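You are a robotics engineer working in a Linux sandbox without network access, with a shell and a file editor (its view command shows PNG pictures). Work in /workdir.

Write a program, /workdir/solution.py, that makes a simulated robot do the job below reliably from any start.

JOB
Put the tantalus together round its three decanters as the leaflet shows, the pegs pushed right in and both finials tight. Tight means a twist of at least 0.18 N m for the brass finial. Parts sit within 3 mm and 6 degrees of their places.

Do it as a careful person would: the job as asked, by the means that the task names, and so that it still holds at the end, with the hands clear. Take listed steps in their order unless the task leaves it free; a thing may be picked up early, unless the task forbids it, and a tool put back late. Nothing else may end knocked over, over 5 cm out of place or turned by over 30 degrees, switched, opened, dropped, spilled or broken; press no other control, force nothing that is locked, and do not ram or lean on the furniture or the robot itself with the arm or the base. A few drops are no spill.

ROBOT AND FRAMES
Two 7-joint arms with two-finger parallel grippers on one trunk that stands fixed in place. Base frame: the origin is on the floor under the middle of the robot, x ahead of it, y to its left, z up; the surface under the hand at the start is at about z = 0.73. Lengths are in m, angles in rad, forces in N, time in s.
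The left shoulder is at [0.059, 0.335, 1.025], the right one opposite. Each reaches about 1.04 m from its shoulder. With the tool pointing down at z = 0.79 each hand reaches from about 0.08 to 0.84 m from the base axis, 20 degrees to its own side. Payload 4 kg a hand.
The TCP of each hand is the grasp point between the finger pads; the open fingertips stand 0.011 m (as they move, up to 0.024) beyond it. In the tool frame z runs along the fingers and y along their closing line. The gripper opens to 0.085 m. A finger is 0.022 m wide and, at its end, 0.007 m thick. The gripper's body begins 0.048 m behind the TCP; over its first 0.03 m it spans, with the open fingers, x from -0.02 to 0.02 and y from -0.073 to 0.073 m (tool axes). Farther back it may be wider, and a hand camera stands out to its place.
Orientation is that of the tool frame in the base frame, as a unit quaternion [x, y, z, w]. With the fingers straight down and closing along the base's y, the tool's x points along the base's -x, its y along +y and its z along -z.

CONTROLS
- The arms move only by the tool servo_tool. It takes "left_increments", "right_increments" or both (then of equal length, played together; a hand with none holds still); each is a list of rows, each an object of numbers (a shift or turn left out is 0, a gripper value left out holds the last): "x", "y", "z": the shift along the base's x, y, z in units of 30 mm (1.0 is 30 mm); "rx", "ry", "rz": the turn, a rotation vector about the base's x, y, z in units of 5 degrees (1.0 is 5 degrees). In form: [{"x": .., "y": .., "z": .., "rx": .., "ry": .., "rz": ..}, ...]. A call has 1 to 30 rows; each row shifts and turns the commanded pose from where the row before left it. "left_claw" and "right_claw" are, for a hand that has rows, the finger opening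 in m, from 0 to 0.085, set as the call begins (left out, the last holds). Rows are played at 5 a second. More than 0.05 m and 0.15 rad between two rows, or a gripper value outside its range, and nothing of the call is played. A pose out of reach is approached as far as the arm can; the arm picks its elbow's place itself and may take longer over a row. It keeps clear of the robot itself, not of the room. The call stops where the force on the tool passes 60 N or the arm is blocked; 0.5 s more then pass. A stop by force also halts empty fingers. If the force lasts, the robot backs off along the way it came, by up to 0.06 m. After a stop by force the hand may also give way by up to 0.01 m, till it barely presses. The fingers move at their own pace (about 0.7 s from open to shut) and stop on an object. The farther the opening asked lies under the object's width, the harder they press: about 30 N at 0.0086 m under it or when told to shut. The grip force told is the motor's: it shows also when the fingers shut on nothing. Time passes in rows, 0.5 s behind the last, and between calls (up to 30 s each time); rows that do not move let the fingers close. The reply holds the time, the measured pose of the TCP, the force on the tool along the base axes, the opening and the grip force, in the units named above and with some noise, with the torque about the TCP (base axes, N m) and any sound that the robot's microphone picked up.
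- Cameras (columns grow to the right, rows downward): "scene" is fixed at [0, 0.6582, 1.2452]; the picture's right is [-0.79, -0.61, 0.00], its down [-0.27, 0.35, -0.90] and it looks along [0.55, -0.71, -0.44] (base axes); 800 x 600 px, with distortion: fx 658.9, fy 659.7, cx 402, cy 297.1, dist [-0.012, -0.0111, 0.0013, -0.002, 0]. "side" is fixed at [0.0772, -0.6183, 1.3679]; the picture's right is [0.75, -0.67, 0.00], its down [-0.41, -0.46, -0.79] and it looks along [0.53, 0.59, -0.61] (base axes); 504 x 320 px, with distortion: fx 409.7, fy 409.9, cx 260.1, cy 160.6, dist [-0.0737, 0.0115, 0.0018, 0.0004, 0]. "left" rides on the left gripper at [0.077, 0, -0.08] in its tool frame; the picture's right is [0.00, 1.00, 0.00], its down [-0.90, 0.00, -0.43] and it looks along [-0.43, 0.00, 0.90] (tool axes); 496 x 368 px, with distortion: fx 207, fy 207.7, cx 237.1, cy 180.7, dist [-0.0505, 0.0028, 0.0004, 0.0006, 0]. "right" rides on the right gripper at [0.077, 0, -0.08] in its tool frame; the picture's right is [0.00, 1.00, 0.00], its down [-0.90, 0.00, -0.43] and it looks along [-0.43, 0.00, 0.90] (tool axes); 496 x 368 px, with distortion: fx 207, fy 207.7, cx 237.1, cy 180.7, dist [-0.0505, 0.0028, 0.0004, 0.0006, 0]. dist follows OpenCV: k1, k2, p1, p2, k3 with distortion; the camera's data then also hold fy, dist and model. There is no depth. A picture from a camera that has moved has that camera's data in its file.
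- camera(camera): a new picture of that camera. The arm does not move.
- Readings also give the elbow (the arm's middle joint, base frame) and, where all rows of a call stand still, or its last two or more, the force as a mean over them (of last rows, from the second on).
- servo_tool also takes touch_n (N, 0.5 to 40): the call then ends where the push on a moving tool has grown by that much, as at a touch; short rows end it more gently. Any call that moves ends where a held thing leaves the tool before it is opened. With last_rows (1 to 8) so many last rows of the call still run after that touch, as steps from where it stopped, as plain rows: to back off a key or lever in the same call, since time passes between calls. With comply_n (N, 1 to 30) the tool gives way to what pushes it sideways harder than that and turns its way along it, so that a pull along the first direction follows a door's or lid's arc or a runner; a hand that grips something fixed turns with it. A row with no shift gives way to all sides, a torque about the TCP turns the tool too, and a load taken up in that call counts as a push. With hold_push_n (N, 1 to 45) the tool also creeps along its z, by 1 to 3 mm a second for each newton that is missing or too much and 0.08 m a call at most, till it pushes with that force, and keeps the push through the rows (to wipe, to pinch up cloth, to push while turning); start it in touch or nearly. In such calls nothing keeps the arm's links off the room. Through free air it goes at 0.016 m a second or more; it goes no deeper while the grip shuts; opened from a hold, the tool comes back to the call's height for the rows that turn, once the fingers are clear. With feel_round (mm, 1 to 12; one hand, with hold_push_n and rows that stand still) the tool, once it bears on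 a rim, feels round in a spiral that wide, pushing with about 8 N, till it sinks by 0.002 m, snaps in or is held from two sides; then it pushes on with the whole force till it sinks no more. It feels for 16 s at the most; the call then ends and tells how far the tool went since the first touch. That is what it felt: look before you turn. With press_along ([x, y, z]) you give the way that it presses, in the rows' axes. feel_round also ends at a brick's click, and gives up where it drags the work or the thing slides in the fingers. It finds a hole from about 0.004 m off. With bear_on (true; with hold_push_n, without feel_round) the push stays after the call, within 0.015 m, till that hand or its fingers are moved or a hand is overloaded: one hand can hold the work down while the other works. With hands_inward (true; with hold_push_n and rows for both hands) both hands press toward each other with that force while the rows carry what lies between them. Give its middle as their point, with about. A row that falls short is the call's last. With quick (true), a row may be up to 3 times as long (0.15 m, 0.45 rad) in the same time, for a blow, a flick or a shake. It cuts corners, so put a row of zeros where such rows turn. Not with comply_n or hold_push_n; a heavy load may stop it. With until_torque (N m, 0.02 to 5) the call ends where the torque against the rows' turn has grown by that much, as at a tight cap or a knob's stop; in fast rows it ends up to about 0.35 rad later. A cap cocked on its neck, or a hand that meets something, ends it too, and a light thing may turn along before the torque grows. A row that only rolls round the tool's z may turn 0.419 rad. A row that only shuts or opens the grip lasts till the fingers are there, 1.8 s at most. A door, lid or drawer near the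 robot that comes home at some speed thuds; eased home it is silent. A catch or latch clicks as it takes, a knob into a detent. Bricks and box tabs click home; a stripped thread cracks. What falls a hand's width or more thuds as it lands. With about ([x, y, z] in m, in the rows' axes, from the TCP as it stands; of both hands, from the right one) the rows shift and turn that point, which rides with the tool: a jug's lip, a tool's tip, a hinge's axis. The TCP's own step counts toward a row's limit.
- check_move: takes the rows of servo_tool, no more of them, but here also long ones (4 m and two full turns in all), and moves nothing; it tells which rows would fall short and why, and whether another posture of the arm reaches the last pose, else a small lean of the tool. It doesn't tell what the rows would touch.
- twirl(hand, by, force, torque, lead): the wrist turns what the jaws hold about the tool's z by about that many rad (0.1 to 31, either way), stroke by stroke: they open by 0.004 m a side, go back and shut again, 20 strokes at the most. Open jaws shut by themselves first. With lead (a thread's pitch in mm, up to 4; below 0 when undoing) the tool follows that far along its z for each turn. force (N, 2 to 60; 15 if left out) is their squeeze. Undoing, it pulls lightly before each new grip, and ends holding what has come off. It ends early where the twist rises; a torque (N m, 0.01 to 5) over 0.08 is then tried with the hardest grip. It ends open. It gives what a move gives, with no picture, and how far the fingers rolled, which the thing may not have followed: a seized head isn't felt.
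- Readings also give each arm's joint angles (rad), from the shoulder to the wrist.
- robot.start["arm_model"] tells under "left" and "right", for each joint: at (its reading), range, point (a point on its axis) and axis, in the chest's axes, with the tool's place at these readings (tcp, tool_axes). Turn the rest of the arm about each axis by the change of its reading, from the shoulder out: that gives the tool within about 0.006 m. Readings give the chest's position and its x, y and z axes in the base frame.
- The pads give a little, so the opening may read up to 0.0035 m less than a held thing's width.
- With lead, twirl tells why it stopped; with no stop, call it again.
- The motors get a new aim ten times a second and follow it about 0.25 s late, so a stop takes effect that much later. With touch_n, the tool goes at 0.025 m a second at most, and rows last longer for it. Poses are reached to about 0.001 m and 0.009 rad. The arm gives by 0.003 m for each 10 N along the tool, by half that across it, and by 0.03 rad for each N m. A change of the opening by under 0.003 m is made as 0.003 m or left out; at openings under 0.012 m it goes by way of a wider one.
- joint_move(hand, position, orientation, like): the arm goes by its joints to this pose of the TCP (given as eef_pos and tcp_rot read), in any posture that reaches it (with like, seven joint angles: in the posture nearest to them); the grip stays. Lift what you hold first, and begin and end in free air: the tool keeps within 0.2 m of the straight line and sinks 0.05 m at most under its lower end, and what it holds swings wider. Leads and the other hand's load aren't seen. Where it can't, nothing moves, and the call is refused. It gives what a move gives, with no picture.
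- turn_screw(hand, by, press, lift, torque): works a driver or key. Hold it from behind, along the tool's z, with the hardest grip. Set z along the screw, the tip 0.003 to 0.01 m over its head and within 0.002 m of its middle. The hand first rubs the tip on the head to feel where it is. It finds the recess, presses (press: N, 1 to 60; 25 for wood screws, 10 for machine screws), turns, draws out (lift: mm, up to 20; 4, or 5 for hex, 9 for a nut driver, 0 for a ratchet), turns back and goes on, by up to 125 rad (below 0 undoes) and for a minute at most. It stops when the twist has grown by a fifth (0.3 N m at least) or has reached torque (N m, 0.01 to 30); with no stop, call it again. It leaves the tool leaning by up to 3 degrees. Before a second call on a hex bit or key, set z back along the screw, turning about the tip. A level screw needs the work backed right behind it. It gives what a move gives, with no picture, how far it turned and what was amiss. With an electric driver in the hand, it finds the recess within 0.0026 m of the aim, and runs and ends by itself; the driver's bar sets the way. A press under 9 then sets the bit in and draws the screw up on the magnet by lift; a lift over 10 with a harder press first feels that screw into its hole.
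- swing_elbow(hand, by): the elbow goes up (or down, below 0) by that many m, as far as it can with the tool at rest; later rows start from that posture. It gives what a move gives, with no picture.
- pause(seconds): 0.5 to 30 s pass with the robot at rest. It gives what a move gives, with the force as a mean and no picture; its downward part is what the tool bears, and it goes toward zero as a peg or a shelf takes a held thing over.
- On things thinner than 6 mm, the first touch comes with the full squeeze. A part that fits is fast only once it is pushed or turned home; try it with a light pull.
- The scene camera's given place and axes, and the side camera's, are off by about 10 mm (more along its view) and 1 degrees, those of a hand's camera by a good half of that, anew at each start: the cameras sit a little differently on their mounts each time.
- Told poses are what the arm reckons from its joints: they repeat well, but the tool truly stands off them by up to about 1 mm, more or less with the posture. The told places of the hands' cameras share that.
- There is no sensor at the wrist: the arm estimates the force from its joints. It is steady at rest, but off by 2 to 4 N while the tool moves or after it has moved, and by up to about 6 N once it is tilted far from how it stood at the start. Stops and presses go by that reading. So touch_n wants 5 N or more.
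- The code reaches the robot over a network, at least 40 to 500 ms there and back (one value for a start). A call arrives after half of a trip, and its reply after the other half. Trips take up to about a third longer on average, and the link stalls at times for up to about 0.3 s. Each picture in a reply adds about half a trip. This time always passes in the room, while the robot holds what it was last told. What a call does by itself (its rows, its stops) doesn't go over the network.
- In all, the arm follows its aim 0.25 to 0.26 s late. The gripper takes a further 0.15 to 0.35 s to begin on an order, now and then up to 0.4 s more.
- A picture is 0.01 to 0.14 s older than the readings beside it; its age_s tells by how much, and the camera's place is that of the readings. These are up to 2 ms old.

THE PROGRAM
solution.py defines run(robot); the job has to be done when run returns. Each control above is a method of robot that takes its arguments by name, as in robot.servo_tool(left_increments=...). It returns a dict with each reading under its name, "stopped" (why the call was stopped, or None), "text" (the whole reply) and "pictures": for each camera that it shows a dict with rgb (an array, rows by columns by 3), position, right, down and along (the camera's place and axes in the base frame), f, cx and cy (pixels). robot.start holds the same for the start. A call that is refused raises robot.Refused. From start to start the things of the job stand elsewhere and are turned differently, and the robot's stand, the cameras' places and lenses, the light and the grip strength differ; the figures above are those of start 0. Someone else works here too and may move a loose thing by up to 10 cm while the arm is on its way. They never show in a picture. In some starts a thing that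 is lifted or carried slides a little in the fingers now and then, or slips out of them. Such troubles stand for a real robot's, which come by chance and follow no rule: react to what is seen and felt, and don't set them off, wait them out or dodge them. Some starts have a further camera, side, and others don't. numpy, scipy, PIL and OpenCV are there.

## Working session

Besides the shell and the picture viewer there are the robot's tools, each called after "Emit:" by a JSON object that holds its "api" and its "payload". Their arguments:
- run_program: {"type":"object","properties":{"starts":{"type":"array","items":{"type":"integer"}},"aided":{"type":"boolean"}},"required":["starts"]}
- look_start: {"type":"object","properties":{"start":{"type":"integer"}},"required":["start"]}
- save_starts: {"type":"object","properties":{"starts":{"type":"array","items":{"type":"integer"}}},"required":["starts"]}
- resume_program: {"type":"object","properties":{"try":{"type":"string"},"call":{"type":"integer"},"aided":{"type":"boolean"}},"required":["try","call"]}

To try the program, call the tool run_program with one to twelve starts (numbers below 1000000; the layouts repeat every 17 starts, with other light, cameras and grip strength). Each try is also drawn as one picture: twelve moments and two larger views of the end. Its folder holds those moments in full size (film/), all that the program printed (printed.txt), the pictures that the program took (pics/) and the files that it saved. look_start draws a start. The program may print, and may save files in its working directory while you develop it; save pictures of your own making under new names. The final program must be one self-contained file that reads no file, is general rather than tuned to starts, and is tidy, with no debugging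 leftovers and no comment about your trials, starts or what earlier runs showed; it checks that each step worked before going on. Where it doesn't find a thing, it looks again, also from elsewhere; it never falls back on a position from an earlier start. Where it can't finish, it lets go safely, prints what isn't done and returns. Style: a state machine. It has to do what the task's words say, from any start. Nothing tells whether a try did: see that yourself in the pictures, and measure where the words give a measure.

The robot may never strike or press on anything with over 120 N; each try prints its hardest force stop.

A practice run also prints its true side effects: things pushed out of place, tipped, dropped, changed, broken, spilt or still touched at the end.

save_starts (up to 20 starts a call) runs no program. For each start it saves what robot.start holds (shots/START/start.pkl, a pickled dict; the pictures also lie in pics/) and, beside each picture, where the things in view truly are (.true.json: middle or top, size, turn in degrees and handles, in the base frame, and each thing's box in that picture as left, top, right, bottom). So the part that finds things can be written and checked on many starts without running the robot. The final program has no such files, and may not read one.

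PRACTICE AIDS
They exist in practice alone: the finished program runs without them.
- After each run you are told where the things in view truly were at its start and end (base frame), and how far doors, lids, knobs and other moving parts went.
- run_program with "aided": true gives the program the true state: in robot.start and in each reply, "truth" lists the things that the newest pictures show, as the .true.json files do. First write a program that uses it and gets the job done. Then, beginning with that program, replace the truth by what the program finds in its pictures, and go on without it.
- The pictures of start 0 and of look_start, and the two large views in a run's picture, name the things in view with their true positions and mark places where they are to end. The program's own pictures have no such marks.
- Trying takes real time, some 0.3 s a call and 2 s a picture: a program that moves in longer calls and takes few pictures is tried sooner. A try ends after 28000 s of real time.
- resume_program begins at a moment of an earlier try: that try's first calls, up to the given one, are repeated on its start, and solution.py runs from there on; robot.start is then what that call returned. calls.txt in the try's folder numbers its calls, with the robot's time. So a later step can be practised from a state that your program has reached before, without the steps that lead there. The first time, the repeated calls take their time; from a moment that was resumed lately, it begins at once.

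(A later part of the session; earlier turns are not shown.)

```bash
cd /workdir && ls && wc -l src/*.py
```

```text
dev
pics
runs
shots
solution.py
src
start0
view
   326 src/a_geometry.py
   232 src/b_vision.py
   263 src/c_search.py
   154 src/d_paths.py
   236 src/e_plans.py
   191 src/f_robot.py
   342 src/g_skills.py
   331 src/h_job.py
  2075 total
```

```bash
cd /workdir && cat src/a_geometry.py src/b_vision.py
```

```text
"""Put the tantalus together round its three decanters.

The hand cameras find the parts by their colours and shapes, a planner picks grips and
clear paths, and a state machine works through the steps of the leaflet.
"""
import functools
import itertools
from collections import Counter, namedtuple

import cv2
import numpy as np
from scipy.linalg import block_diag
from scipy.spatial.transform import Rotation

MM, DEG = 0.001, np.pi / 180
TABLE = 0.73
X, Y, Z = np.eye(3)
HANDS = ("left", "right")
OUTWARD = {"left": 1, "right": -1}


class Setback(Exception):
    """A step did not go as it should; the message tells how."""


# ---------------------------------------------------------------- frames

def turn(vector):
    """The 4x4 rotation, or stack of them, for a rotation vector."""
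    vector = np.asarray(vector, float)
    T = np.tile(np.eye(4), vector.shape[:-1] + (1, 1))
    T.reshape(-1, 4, 4)[:, :3, :3] = Rotation.from_rotvec(vector.reshape(-1, 3)).as_matrix()
    return T


def shift(vector):
    """The 4x4 translation, or stack of them, for a vector."""
    vector = np.asarray(vector, float)
    T = np.tile(np.eye(4), vector.shape[:-1] + (1, 1))
    T[..., :3, 3] = vector
    return T


def moved(T, motion):
    """A pose shifted by motion[:3] and turned by motion[3:] about its own origin."""
    result = turn(motion[3:]) @ T
    result[:3, 3] = T[:3, 3] + motion[:3]
    return result


def between(A, B):
    """The shift and the turn that lead from pose A to pose B."""
    return np.r_[B[:3, 3] - A[:3, 3], Rotation.from_matrix(B[:3, :3] @ A[:3, :3].T).as_rotvec()]


def apply(T, points):
    """Points carried by a pose, or by each pose of a stack."""
    return points @ np.swapaxes(T[..., :3, :3], -1, -2) + T[..., None, :3, 3]


def unit(vector):
    return vector / (np.linalg.norm(vector, axis=-1, keepdims=True) + 1e-12)


def grid(*axes):
    return np.stack(np.meshgrid(*axes, indexing="ij"), -1).reshape(-1, len(axes))


inv, norm = np.linalg.inv, np.linalg.norm
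UPRIGHT, DOWN = np.eye(4), turn(Y * np.pi)


# ---------------------------------------------------------------- shapes
# An edge sample is a point, its tangent and the normals of the two faces that meet there.
# A solid is a box (centre, half sizes) whose upright corners are rounded by a radius.

def line(a, b, face, other, pitch=6 * MM):
    count = int(np.clip(norm(b - a) / pitch, 2, 24))
    along = np.linspace(0, 1, 2 * count + 1)[1::2, None]
    return np.c_[a + along * (b - a), np.tile(np.r_[unit(b - a), face, other], (count, 1))]


def block_edges(centre, half):
    edges = []
    for i, a, b in itertools.product(range(3), (1, -1), (1, -1)):
        along, one, two = np.roll(np.eye(3), -i, 0) * [[0.92], [a], [b]]
        middle = centre + half * (one + two)
        edges.append(line(middle - half * along, middle + half * along, one, two))
    return np.vstack(edges)


def window(centre, u, v):
    """The rim of a rectangle of half sides u and v in a face whose normal is u x v."""
    centre, u, v = (np.array(a, float) * MM for a in (centre, u, v))
    face = unit(np.cross(u, v))
    return np.vstack([line(centre + a - 0.85 * b, centre + a + 0.85 * b, face, face)
                      for a, b in ((u, v), (-u, v), (v, u), (-v, u))])


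def ring(centre, radius, face=Z):
    """A level circle that shows from the side of the given face."""
    angles = np.linspace(0, 2 * np.pi, int(np.clip(radius * 1.2, 10, 24)), endpoint=False)
    out = np.c_[np.cos(angles), np.sin(angles), 0 * angles]
    faces = np.tile(face, (len(out), 2))
    return np.c_[(np.array(centre) + radius * out) * MM, np.cross(Z, out), faces]


def carried(T, edges):
    turned = edges.reshape(-1, 4, 3) @ T[:3, :3].T
    turned[:, 0] += T[:3, 3]
    return turned.reshape(-1, 12)


def hoops(T, heights, radii, count):
    """Points on circles round the z axis of a pose."""
    angles = np.linspace(0, 2 * np.pi, count, endpoint=False)
    return apply(T, np.vstack([np.c_[r * np.cos(angles), r * np.sin(angles), z + 0 * angles]
                               for z, r in zip(heights, radii)]))


def outline(clouds, eye):
    """The common outline, as seen from eye, of convex bodies that are given by their points."""
    ahead = unit(np.vstack(clouds).mean(0) - eye)
    across = unit(np.cross(ahead, (0.36, 0.48, 0.8)))
    sheet = np.c_[across, np.cross(ahead, across)]
    pieces, walls = [], []
    for points in clouds:
        flat = (points - eye) @ sheet / ((points - eye) @ ahead)[:, None]
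        hull = cv2.convexHull((flat * 1000).astype(np.float32), returnPoints=False)[:, 0]
        corners, middle = points[np.r_[hull, hull[0]]], points.mean(0)
        steps = np.diff(corners, axis=0)
        out = unit(np.cross(steps, corners[1:] - eye))
        out *= np.sign(out @ (eye - middle))[:, None]
        seen = np.r_[0, np.cumsum(norm(np.diff(unit(corners - eye), axis=0), axis=1))]
        count = int(np.clip(seen[-1] * norm(middle - eye) / (3 * MM), 20, 60))
        at = np.linspace(0, seen[-1], count, endpoint=False)
        k = np.searchsorted(seen, at, "right") - 1
        P = corners[k] + steps[k] * ((at - seen[k]) / (seen[k + 1] - seen[k]))[:, None]
        back = unit(eye - P)
        pieces.append(np.c_[P, np.cross(back, out[k]), unit(out[k] + back), unit(out[k] - back)])
        walls.append(out)
    for i, j in itertools.permutations(range(len(clouds)), 2):
        pieces[i] = pieces[i][((pieces[i][:, :3] - eye) @ walls[j].T).max(1) > 0.3 * MM]
    return np.vstack(pieces)


def solid_distance(points, solids):
    """Signed distances from points (..., 3) to solids (n, 7) in the same frame."""
    q = np.abs(points[..., None, :] - solids[:, :3]) - solids[:, 3:6]
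    qx, qy = q[..., 0] + solids[:, 6], q[..., 1] + solids[:, 6]
    side = (np.hypot(np.maximum(qx, 0), np.maximum(qy, 0))
            + np.minimum(np.maximum(qx, qy), 0) - solids[:, 6])
    end = q[..., 2]
    return np.hypot(np.maximum(side, 0), np.maximum(end, 0)) + np.minimum(np.maximum(side, end), 0)


class Shape:
    """A part's form in mm: blocks (centre, size), convex turned pieces and marks on faces.

    holes (x, y, radius, height of the floor) are sunk into the first block. rests lists how
    the part can lie on a level top, as turns from upright, the usual way first.
    """

    def __init__(self, blocks=(), turned=(), marks=(), holes=(), rests=((0, 0, 0),)):
        self.round, self.holes = not blocks, np.reshape(holes, (-1, 4)) * MM
        marks = [*marks, *(ring((x, y, blocks[0][1][2]), radius) for x, y, radius, _ in holes)]
        self.blocks = [(np.array(c) * MM, np.array(size) * MM / 2) for c, size in blocks]
        self.turned = [(T, np.array(profile) * MM) for T, profile in turned]
        self.clouds = [hoops(T, *profile.T, 48) for T, profile in self.turned]
        self.fixed_edges = np.vstack([np.zeros((0, 12)), *marks,
                                      *(block_edges(*block) for block in self.blocks)])
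        solids = [np.r_[centre, half, 0] for centre, half in self.blocks]
        for T, profile in self.turned:
            for (z0, r0), (z1, r1) in zip(profile, profile[1:]):
                slices = max(1, round(abs(r1 - r0) / (4 * MM)))
                for at in (np.arange(slices) + 0.5) / slices:
                    r = r0 + at * (r1 - r0)
                    half = np.abs(T[:3, :3] @ (r, r, (z1 - z0) / slices / 2))
                    centre = T[:3, 3] + T[:3, 2] * (z0 + at * (z1 - z0))
                    solids.append(np.r_[centre, half, r * round(abs(T[2, 2]))])
        self.solids = np.array(solids)
        self.low = (self.solids[:, :3] - self.solids[:, 3:6]).min(0)
        self.high = (self.solids[:, :3] + self.solids[:, 3:6]).max(0)
        self.middle, self.half = (self.low + self.high) / 2, (self.high - self.low) / 2
        self.skin = self.skin_points()
        self.spins = turn(np.outer(np.arange(0, 360, 15 if self.round else 180) * DEG, Z))
        self.rests = [turn(np.array(vector) * DEG) for vector in rests]
        for T in self.rests:
            T[:3, 3] = -T[:3, :3] @ self.middle
            T[2, 3] -= apply(T, self.skin)[:, 2].min()

    def skin_points(self):
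        points = [block_edges(*block)[::2, :3] for block in self.blocks]
        points += [centre + half * grid(*[(-1, 1)] * 3) for centre, half in self.blocks]
        for T, profile in self.turned:
            heights = np.union1d(profile[:, 0], np.arange(*profile[[0, -1], 0], 20 * MM))
            points.append(hoops(T, heights, np.interp(heights, *profile.T), 8))
        return np.vstack(points)

    def distance(self, points):
        gap = solid_distance(points, self.solids).min(-1)
        for x, y, radius, floor in self.holes:
            inside = radius - np.hypot(points[..., 0] - x, points[..., 1] - y)
            gap = np.maximum(gap, np.minimum(inside, points[..., 2] - floor))
        return gap

    @functools.cache
    def probes(self, colour):
        """Points that show the part's colour, and points close by that should not."""
        points = np.random.default_rng(0).uniform(self.low - 0.015, self.high + 0.015, (20000, 3))
        gap = self.distance(points)
        for x, y, radius, _ in self.holes:
            gap[norm(points[:, :2] - (x, y), axis=1) < radius] = 9 * MM
        inside = points[gap < -min(3 * MM, self.half.min() / 4)]
        around = points[abs(gap - 9 * MM) < 4 * MM]
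        if colour == "seam":
            inside = self.fixed_edges[self.fixed_edges[:, 2] > self.high[2] - MM, :3]
            around = np.vstack([inside * (0.6, 0.3, 1), inside * (1.5, 1.25, 1)])
        if colour == "paper":
            inside = grid([0], np.linspace(-0.2, 0.2, 41), (0.008, 0.018, 0.04))
            around = np.vstack([inside[::3] - (0.012, 0, 0.012), grid([0], (-0.22, 0.22), [0.01] * 10)])
        return inside[:160], around[:200]

    def like(self, pose, model):
        """A pose spun about the part's axis, as far as that changes nothing, to be like another."""
        R = pose[:3, :3].T @ model[:3, :3]
        angle = np.arctan2(R[1, 0] - R[0, 1], R[0, 0] + R[1, 1])
        return pose @ turn(Z * (angle if self.round else np.pi * round(angle / np.pi)))

    def spheres(self, frame=UPRIGHT):
        """The skin as spheres of no size, in a frame that is given in the part's own."""
        return np.c_[apply(inv(frame), self.skin), np.zeros(len(self.skin))]

    def edges(self, eye):
        """The edge samples for an eye at the given place in the part's frame."""
        if not self.clouds:
            return self.fixed_edges
        return np.vstack([self.fixed_edges, outline(self.clouds, eye)])


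PLINTH_TOP, PLINTH_FRONT, POCKET_FLOOR, POCKET_PITCH = 34 * MM, 47.5 * MM, 20 * MM, 72 * MM
POST_SPAN, PEG_HEIGHT, PEG_HEAD, PEG_LENGTH = 128 * MM, 19.5 * MM, 16 * MM, 88 * MM
TENON, POST_TOP, STUD_TOP, BAR_THICK = 27 * MM, 186 * MM, 211 * MM, 13.5 * MM
NECK_TOP, PLUG = 134 * MM, 17 * MM

PLINTH = Shape(
    blocks=[((0, 0, 16.85), (303.6, 94.7, 33.7))],
    holes=[(x, 0, 30.5, 20) for x in (-72, 0, 72)],
    marks=[*(window((x, 0, 33.7), (9.9, 0, 0), (0, 18.9, 0)) for x in (-128, 128)),
           *(window((x, -47.4, 19.5), (3.9, 0, 0), (0, 0, 3.9)) for x in (-128, 128)),
           window((0, -47.4, 17.5), (45, 0, 0), (0, 0, 8))])
POST = Shape(
    blocks=[((0, 0, 13.7), (17.6, 36.2, 26.6)), ((0, 0, 106.4), (24.6, 45, 158.8))],
    turned=[(UPRIGHT, [(186, 2.75), (211, 2.75)])],
    marks=[window((0, y, 12.5), (3.9, 0, 0), (0, 0, -3.9 * np.sign(y))) for y in (-18, 18)],
    rests=[(90, 0, 0), (0, 90, 0)])
BAR = Shape(
    blocks=[((0, 0, 6.75), (292, 37.5, 13.5))],
    turned=[(shift(Z * 49.7 * MM) @ turn(Y * np.pi / 2), [(-34, 5.8), (34, 5.8)]),
            *((shift(X * x * MM), [(13.5, 5.8), (40, 5.8)]) for x in (-45, 45))],
    holes=[(x, 0, 4, -4) for x in (-128, 128)],
    rests=[(0, 0, 0), (90, 0, 0), (109, 0, 0)])
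PEG = Shape(
    turned=[(UPRIGHT, [(0, 6.4), (1.2, 7.6), (14.8, 7.6)]),
            (UPRIGHT, [(14.8, 3.45), (84, 3.45), (87.7, 2)])],
    rests=[(0, 93.6, 0), (0, 0, 0)])
DECANTER = Shape(
    turned=[(UPRIGHT, [(0, 28), (3, 28.8), (83, 28.8), (107, 14.4)]),
            (UPRIGHT, [(107, 14.4), (134, 14.4)])],
    marks=[ring((0, 0, 134), 10.5)],
    rests=[(0, 0, 0), (0, 90, 0)])
STOPPER = Shape(
    turned=[(UPRIGHT, [(0, 7.8), (18, 9.1)]), (UPRIGHT, [(18, 12.5), (21, 12.5)]),
            (UPRIGHT, [(22, 5), (32, 14.5), (43.5, 14.5), (52, 7.8)])],
    rests=[(0, 0, 0), (0, 80, 0), (0, 115, 0), (0, 180, 0)])
FINIAL = Shape(
    turned=[(UPRIGHT, [(0, 7), (6.2, 7)]), (UPRIGHT, [(6.2, 13), (16.4, 13), (19, 10.7)]),
            (UPRIGHT, [(19, 8), (26, 3)])],
    marks=[ring((0, 0, 19), 8)],
    rests=[(0, 0, 0), (0, 48, 0), (0, 90, 0), (0, 138, 0)])
PEG_REST = Shape(blocks=[((0, 0, 8.9), (59.4, 99.4, 17.8))],
                 marks=[window((0, y, 17.8), (29.7, 0, 0), (0, 3.5, 0)) for y in (-28, 28)])
RACK = Shape(blocks=[((0, 0, 12.8), (49.5, 169.5, 25.6))],
             holes=[(0, y, 10, 15) for y in (-55, 0, 55)])
LEAFLET = Shape(blocks=[((0, 0, 163), (4, 420, 326))], rests=[(0, 36, 0)])
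HAND = Shape(
    blocks=[((0, 0, -8), (24, 70, 64)), ((0, 0, -65), (44, 146, 70)), ((70, 0, -125), (60, 90, 90))],
    turned=[(UPRIGHT, [(-360, 50), (-90, 50)])])


class Part:
    """A thing on the table: its pose is in the base frame, None as long as it is not found."""

    def __init__(self, name, shape, colour=None, pose=None):
        self.name, self.shape, self.colour, self.pose = name, shape, colour, pose
        self.sure, self.slot = False, None

    @property
    def centre(self):
        return apply(self.pose, self.shape.middle)[0]


def tip_reach(width):
    """How far the fingertips stand beyond the TCP: they swing forward as the jaws shut."""
    return min(np.sqrt(0.05715 ** 2 - (width / 2 - 0.0049) ** 2) - 0.032, 0.0243)


@functools.lru_cache(64)
def hand_spheres(width):
    """The hand at an opening as spheres (x, y, z, radius) in the tool frame."""
    w, tip = width / MM / 2, tip_reach(width) / MM
    elbow = -63 - 24 * width / 0.085
    finger = [(x, w + 3.6, tip - s, 3.8) for x in (-7.2, 0, 7.2) for s in (3.8, 11, 19, 27, 34)]
    finger += [(x, w + y, tip - s, r) for x in (-6, 6)
               for y, s, r in ((7.5, 24, 5), (10, 33, 7), (15, 42, 8), (24, 51, 9))]
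    for at in (0.25, 0.5, 0.75, 1):
        finger += [(x, (w + 25) * (1 - at) + 60 * at, (tip - 51) * (1 - at) + elbow * at, 12)
                   for x in (-5, 5)]
    for at in (0.05, 0.35, 0.65):
        finger += [(x, (w + 8) * (1 - at) + 13 * at, (tip - 45) * (1 - at) - 77 * at, 7)
                   for x in (-13, 13)]
    side = finger + [(14, 13, -57, 8), (-14, 13, -57, 8), (0, 18, -69, 21), (0, 42, -82, 21),
                     (82, 9, -95, 19), (-41, 9, -94, 17), (-41, 9, -108, 17), (58, 28, -149, 20)]
    body = [(0, 0, -z, 42) for z in (118, 145, 175, 205)] + [(0, 0, -z, 52) for z in (255, 310)]
    body += [(52, 0, -112, 12), (60, 0, -149, 20)]
    return np.array(side + [(x, -y, z, r) for x, y, z, r in side] + body) * MM


# ---------------------------------------------------------------- pictures

def camera_pose(picture):
    pose = shift(picture["position"])
    axes = np.c_[picture["right"], picture["down"], picture["along"]]
    pose[:3, :3] = Rotation.from_matrix(axes).as_matrix()
    return pose


COLOURS = ("wood", "brass", "red", "green", "blue", "paper", "table", "seam")
LINEAR = np.linspace(0, 1, 256, dtype=np.float32) ** 2.2


def ramp(x, off, on):
    return np.clip((x - off) / (on - off), 0, 1)


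def colour_maps(light):
    """How much each pixel looks like each of COLOURS, given its light relative to the table's.

    A seam is an edge between two faces of pale wood. The last map tells how far a pixel
    can be trusted: not where it is black or glaring.
    """
    r, g, b = np.moveaxis(np.log(cv2.GaussianBlur(light, (0, 0), 0.7) + 0.012), -1, 0)
    level, red, blue = (r + g + b) / 3, r - g, b - g
    warm, yellow = red + 0.1 * level.clip(max=0), 0.17 * level.clip(max=0) - blue
    table = ramp(abs(warm), 0.25, 0.15) * ramp(abs(yellow), 0.4, 0.25)
    slope = np.hypot(*np.gradient(level))
    maps = [ramp(warm, 0.15, 0.3) * ramp(red, 1.25, 1) * ramp(blue, -1.3, -1) * ramp(blue, 0.3, 0.1),
            ramp(yellow - 0.6 * red.clip(0), 0.15, 0.45) * ramp(red, -0.35, -0.15),
            ramp(red, 0.95, 1.3) * ramp(blue, 0.55, 0.35),
            ramp(red, -0.35, -0.7) * ramp(blue, -0.15, -0.45),
            ramp(blue, 0.45, 0.85) * ramp(level, -0.6, -1) * ramp(red, 0.4, 0.2),
            ramp(blue, 0.2, 0.4) * ramp(level, -1.6, -1.1) * ramp(red, 0, -0.15),
            table * ramp(level, -1.4, -0.9),
            ramp(slope, 0.04, 0.2) * cv2.erode(table * ramp(level, -2.6, -2), np.ones((5, 5))),
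            ramp(level, -4, -3.3) * ramp(level, 1, 0.6).clip(0.2)]
    return np.dstack(maps)


class View:
    """A picture of a hand camera, with the tool's pose and opening at that moment."""

    def __init__(self, picture, mount, tool, width):
        self.told, self.mount, self.tool = camera_pose(picture), mount, tool
        self.focal = np.array([picture["f"], picture.get("fy", picture["f"])])
        self.centre = np.array([picture["cx"], picture["cy"]])
        self.dist = picture.get("dist", (0,) * 5)
        self.rgb = np.ascontiguousarray(picture["rgb"], np.uint8)
        self.open = self.past_the_hand(width)
        self.colours = None

    def sort_colours(self, table_light):
        """Keep the colour maps, each weighted by the last, which is the trust in a pixel."""
        maps = colour_maps(self.light / table_light)
        maps[..., -1] *= self.open
        maps[..., :-1] *= maps[..., -1:]
        self.colours = (maps * 255).astype(np.uint8)

    @property
    def light(self):
        return cv2.LUT(self.rgb, LINEAR)

    @property
    def pose(self):
        return self.told @ self.mount

    def project(self, points):
        """Pixel places of points in the base frame; what is not ahead lands far outside."""
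        pose = self.pose
        local = (points - pose[:3, 3]) @ pose[:3, :3]
        depth = np.maximum(local[..., 2], 1e-3)
        x, y = local[..., 0] / depth, local[..., 1] / depth
        rr = np.minimum(x * x + y * y, 4)
        k1, k2, p1, p2, k3 = self.dist
        gain = 1 + rr * (k1 + rr * (k2 + rr * k3))
        pixels = np.stack([x * gain + 2 * p1 * x * y + p2 * (rr + 2 * x * x),
                           y * gain + 2 * p2 * x * y + p1 * (rr + 2 * y * y)], -1)
        return np.where(local[..., 2:] > 0.02, pixels * self.focal + self.centre, -1e4)

    def past_the_hand(self, width):
        """The mask of the pixels that the hand's own fingers leave free."""
        mask = np.zeros(self.rgb.shape[:2], np.uint8)
        mask[4:-4, 4:-4] = 1
        spheres = hand_spheres(width)
        spheres = spheres[(spheres[:, 2] > -0.09) & (np.abs(spheres[:, 0]) < 0.02)]
        centres = apply(self.tool, spheres[:, :3])
        depths = (centres - self.pose[:3, 3]) @ self.pose[:3, 2]
        for pixel, radius in zip(self.project(centres), spheres[:, 3] / depths * self.focal[0]):
            if np.abs(pixel).max() < 2000:
                cv2.circle(mask, tuple(np.round(pixel).astype(int)), int(radius * 1.1 + 2.5), 0, -1)
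        return mask

    @staticmethod
    def sample(image, pixels, how=cv2.INTER_LINEAR):
        """The image's values at pixel places (n, m, 2), zero outside it."""
        return cv2.remap(image, pixels.astype(np.float32), None, how)

    def shows(self, points, pixels, others=(), slack=1.5 * MM):
        """Which points are in the picture, neither behind the hand nor behind another part."""
        seen = self.sample(self.open, pixels[None], cv2.INTER_NEAREST)[0] > 0
        eye = self.pose[:3, 3]
        sight = unit(points - eye)
        for part in others:
            if (norm(np.cross(sight, part.centre - eye), axis=1)[seen] < norm(part.shape.half)).any():
                seen &= ~hidden(points, eye, part.shape.solids, part.pose, slack)
        return seen


def hidden(points, eye, solids, pose, slack):
    """Which points lie behind solids at a pose, these taken to be larger by a slack."""
    eye = apply(inv(pose), eye)
    rays = apply(inv(pose), points)[:, None] - eye + 1e-9
    half = solids[:, 3:6] + slack
    half[:, :2] -= 0.15 * solids[:, 6:]
    ends = [(solids[:, :3] + side * np.maximum(half, 0) - eye) / rays for side in (-1, 1)]
    enter, leave = np.minimum(*ends).max(-1), np.maximum(*ends).min(-1)
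    before = 1 - (3 * MM + 2 * max(slack, 0)) / norm(rays, axis=-1)
    return ((enter < leave) & (leave > 0) & (enter < before)).any(1)


class Trace:
    """The visible edge samples of a shape in a view, and the picture's contrast across them."""

    STEP = 0.5

    def __init__(self, view, shape, pose, others, reach):
        eye = view.pose[:3, 3]
        edges = carried(pose, shape.edges(apply(inv(pose), eye)[0]))
        back = unit(eye - edges[:, :3])
        one, two = (back * edges[:, 6:9]).sum(1), (back * edges[:, 9:12]).sum(1)
        keep = (np.maximum(one, two) > 0.15) & (np.minimum(abs(one), abs(two)) > 0.08)
        keep &= view.shows(edges[:, :3], view.project(edges[:, :3]), others)
        keep &= ~hidden(edges[:, :3], eye, shape.solids[:len(shape.blocks)], pose, -0.7 * MM)
        edges, self.outline = edges[keep], (one * two < 0)[keep]
        self.local = apply(inv(pose), edges[:, :3])
        self.pixels = view.project(edges[:, :3])
        along = unit(view.project(edges[:, :3] + 1e-4 * edges[:, 3:6]) - self.pixels)
        self.normal = along[:, ::-1] * (-1, 1)
        outward = view.project(edges[:, :3] + 1e-4 * (edges[:, 6:9] + edges[:, 9:12])) - self.pixels
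        self.normal *= np.where((outward * self.normal).sum(1) < 0, -1, 1)[:, None]
        self.offsets = np.arange(-reach - 1, reach + 1.01, self.STEP)
        self.contrast = np.zeros((len(edges), len(self.offsets)))
        if len(edges):
            steps = np.arange(-reach - 2, reach + 2.01, self.STEP)
            across = self.pixels[:, None] + steps[:, None] * self.normal[:, None]
            image = view.light
            light = sum(view.sample(image, across + k * along[:, None], cv2.INTER_CUBIC)
                        for k in (-1, 0, 1)).clip(0) / 3
            self.rise = norm(light[:, 4:] - light[:, :-4], axis=2)
            level = (light[:, 4:] + light[:, :-4]).mean(2) / 2
            self.contrast = self.rise / (level + 0.004) ** 0.75

    def best_slide(self, reach):
        """The shift in the picture that lays the most samples on edges."""
        slides = grid(*[np.arange(-reach, reach + 0.1)] * 2)
        slides = slides[norm(slides, axis=1) <= reach]
        columns = np.round((slides @ self.normal.T - self.offsets[0]) / self.STEP).astype(int)
        found = np.sqrt(np.minimum(self.contrast, 1))[np.arange(len(self.normal)), columns].mean(1)
        return slides[np.argmax(found * (1 - 0.1 * (norm(slides, axis=1) / reach) ** 2))]

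    def match(self, spread, slide=(0, 0)):
        """For each sample the offset to the likeliest edge near it, and that edge's weight."""
        rise = self.rise
        peak = np.zeros(rise.shape, bool)
        peak[:, 1:-1] = (rise[:, 1:-1] >= rise[:, :-2]) & (rise[:, 1:-1] > rise[:, 2:])
        away = self.offsets - (self.normal @ slide)[:, None]
        merit = peak * np.minimum(self.contrast, 0.6) * np.exp(-0.5 * (away / spread) ** 2)
        rows, k = np.arange(len(rise)), merit.argmax(1).clip(1, rise.shape[1] - 2)
        a, b, c = rise[rows, k - 1], rise[rows, k], rise[rows, k + 1]
        offset = self.offsets[k] + self.STEP * 0.5 * (a - c) / np.minimum(a - 2 * b + c, -1e-9)
        weight = np.clip((self.contrast[rows, k] - 0.06) / 0.25, 0, 1) * (merit[rows, k] > 0.01)
        return np.where(weight > 0, offset, 0), weight


def doubt(sizes, axes=UPRIGHT):
    """How firmly a pose is known, from its likely errors (mm, degrees) along some axes."""
    both = np.kron(np.eye(2), axes[:3, :3])
    return both @ np.diag(1 / (np.array(sizes) * np.repeat((MM, DEG), 3)) ** 2) @ both.T


LEVEL, PROPPED = doubt((15, 15, 0.3, 0.15, 0.15, 8)), doubt((6, 6, 4, 8, 8, 8))
MOUNTED = doubt((5, 5, 7, 0.6, 0.6, 0.6))


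def fit_edges(views, shape, pose, firmness, others, reach, mounts=()):
    """Lay a shape on the edges in the views, up to reach pixels from where a pose puts it.

    The camera mounts that are listed are corrected along the way. Gives the pose and the
    share of the shape's edges that were found.
    """
    back = shift(-shape.middle)
    now = first = pose @ inv(back)
    size, swell = 7 + 6 * len(mounts), 0.0
    spreads = [s for s in (2.5, 2.0, 1.5, 1.2, 1.0) if s <= reach]
    for spread in spreads:
        sliding = spread == spreads[0] and reach > 3
        matches = []
        for view in views:
            trace = Trace(view, shape, now @ back, others, reach + 3 if sliding else 5)
            if len(trace.local) >= 6:
                offset, weight = trace.match(spread, trace.best_slide(reach) if sliding else (0, 0))
                matches.append((view, trace, trace.pixels + offset[:, None] * trace.normal, weight))
        for again in range(3):
            H, g = np.zeros((size, size)), np.zeros(size)
            hits = samples = 0
            for view, trace, target, weight in matches:
                P = apply(now @ back, trace.local)
                pixels = view.project(P + np.r_[np.zeros((1, 3)), 1e-5 * np.eye(3)][:, None])
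                across = ((pixels - target) * trace.normal).sum(-1)
                error, slope = across[0] + swell * trace.outline, (across[1:] - across[0]).T / 1e-5
                J = np.zeros((len(P), size))
                J[:, :7] = np.c_[slope, np.cross(P - now[:3, 3], slope), trace.outline]
                for k, mount in enumerate(mounts):
                    if mount is view.mount:
                        lever, axes = np.cross(P - view.pose[:3, 3], slope), view.told[:3, :3]
                        J[:, 7 + 6 * k:13 + 6 * k] = -np.c_[slope @ axes, lever @ axes]
                scale = reach if sliding and not again else 0.45 * spread
                trust = weight / (1 + (error / scale) ** 2) / (0.15 + 0.01 * len(P))
                H += J.T @ (J * trust[:, None])
                g += J.T @ (trust * error)
                hits += ((weight > 0.2) & (abs(error) < 0.8)).sum()
                samples += len(P)
            prior = block_diag(firmness, 1 / 0.4 ** 2, *(MOUNTED for _ in mounts))
            strayed = np.hstack([between(first, now), swell, *(between(UPRIGHT, m) for m in mounts)])
            step = -np.linalg.solve(H + prior, g + prior @ strayed)
            now, swell = moved(now, step[:6]), swell + step[6]
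            for mount, motion in zip(mounts, step[7:].reshape(-1, 6)):
                mount[:] = moved(mount, motion)
    return now @ back, hits / max(samples, 1)
```

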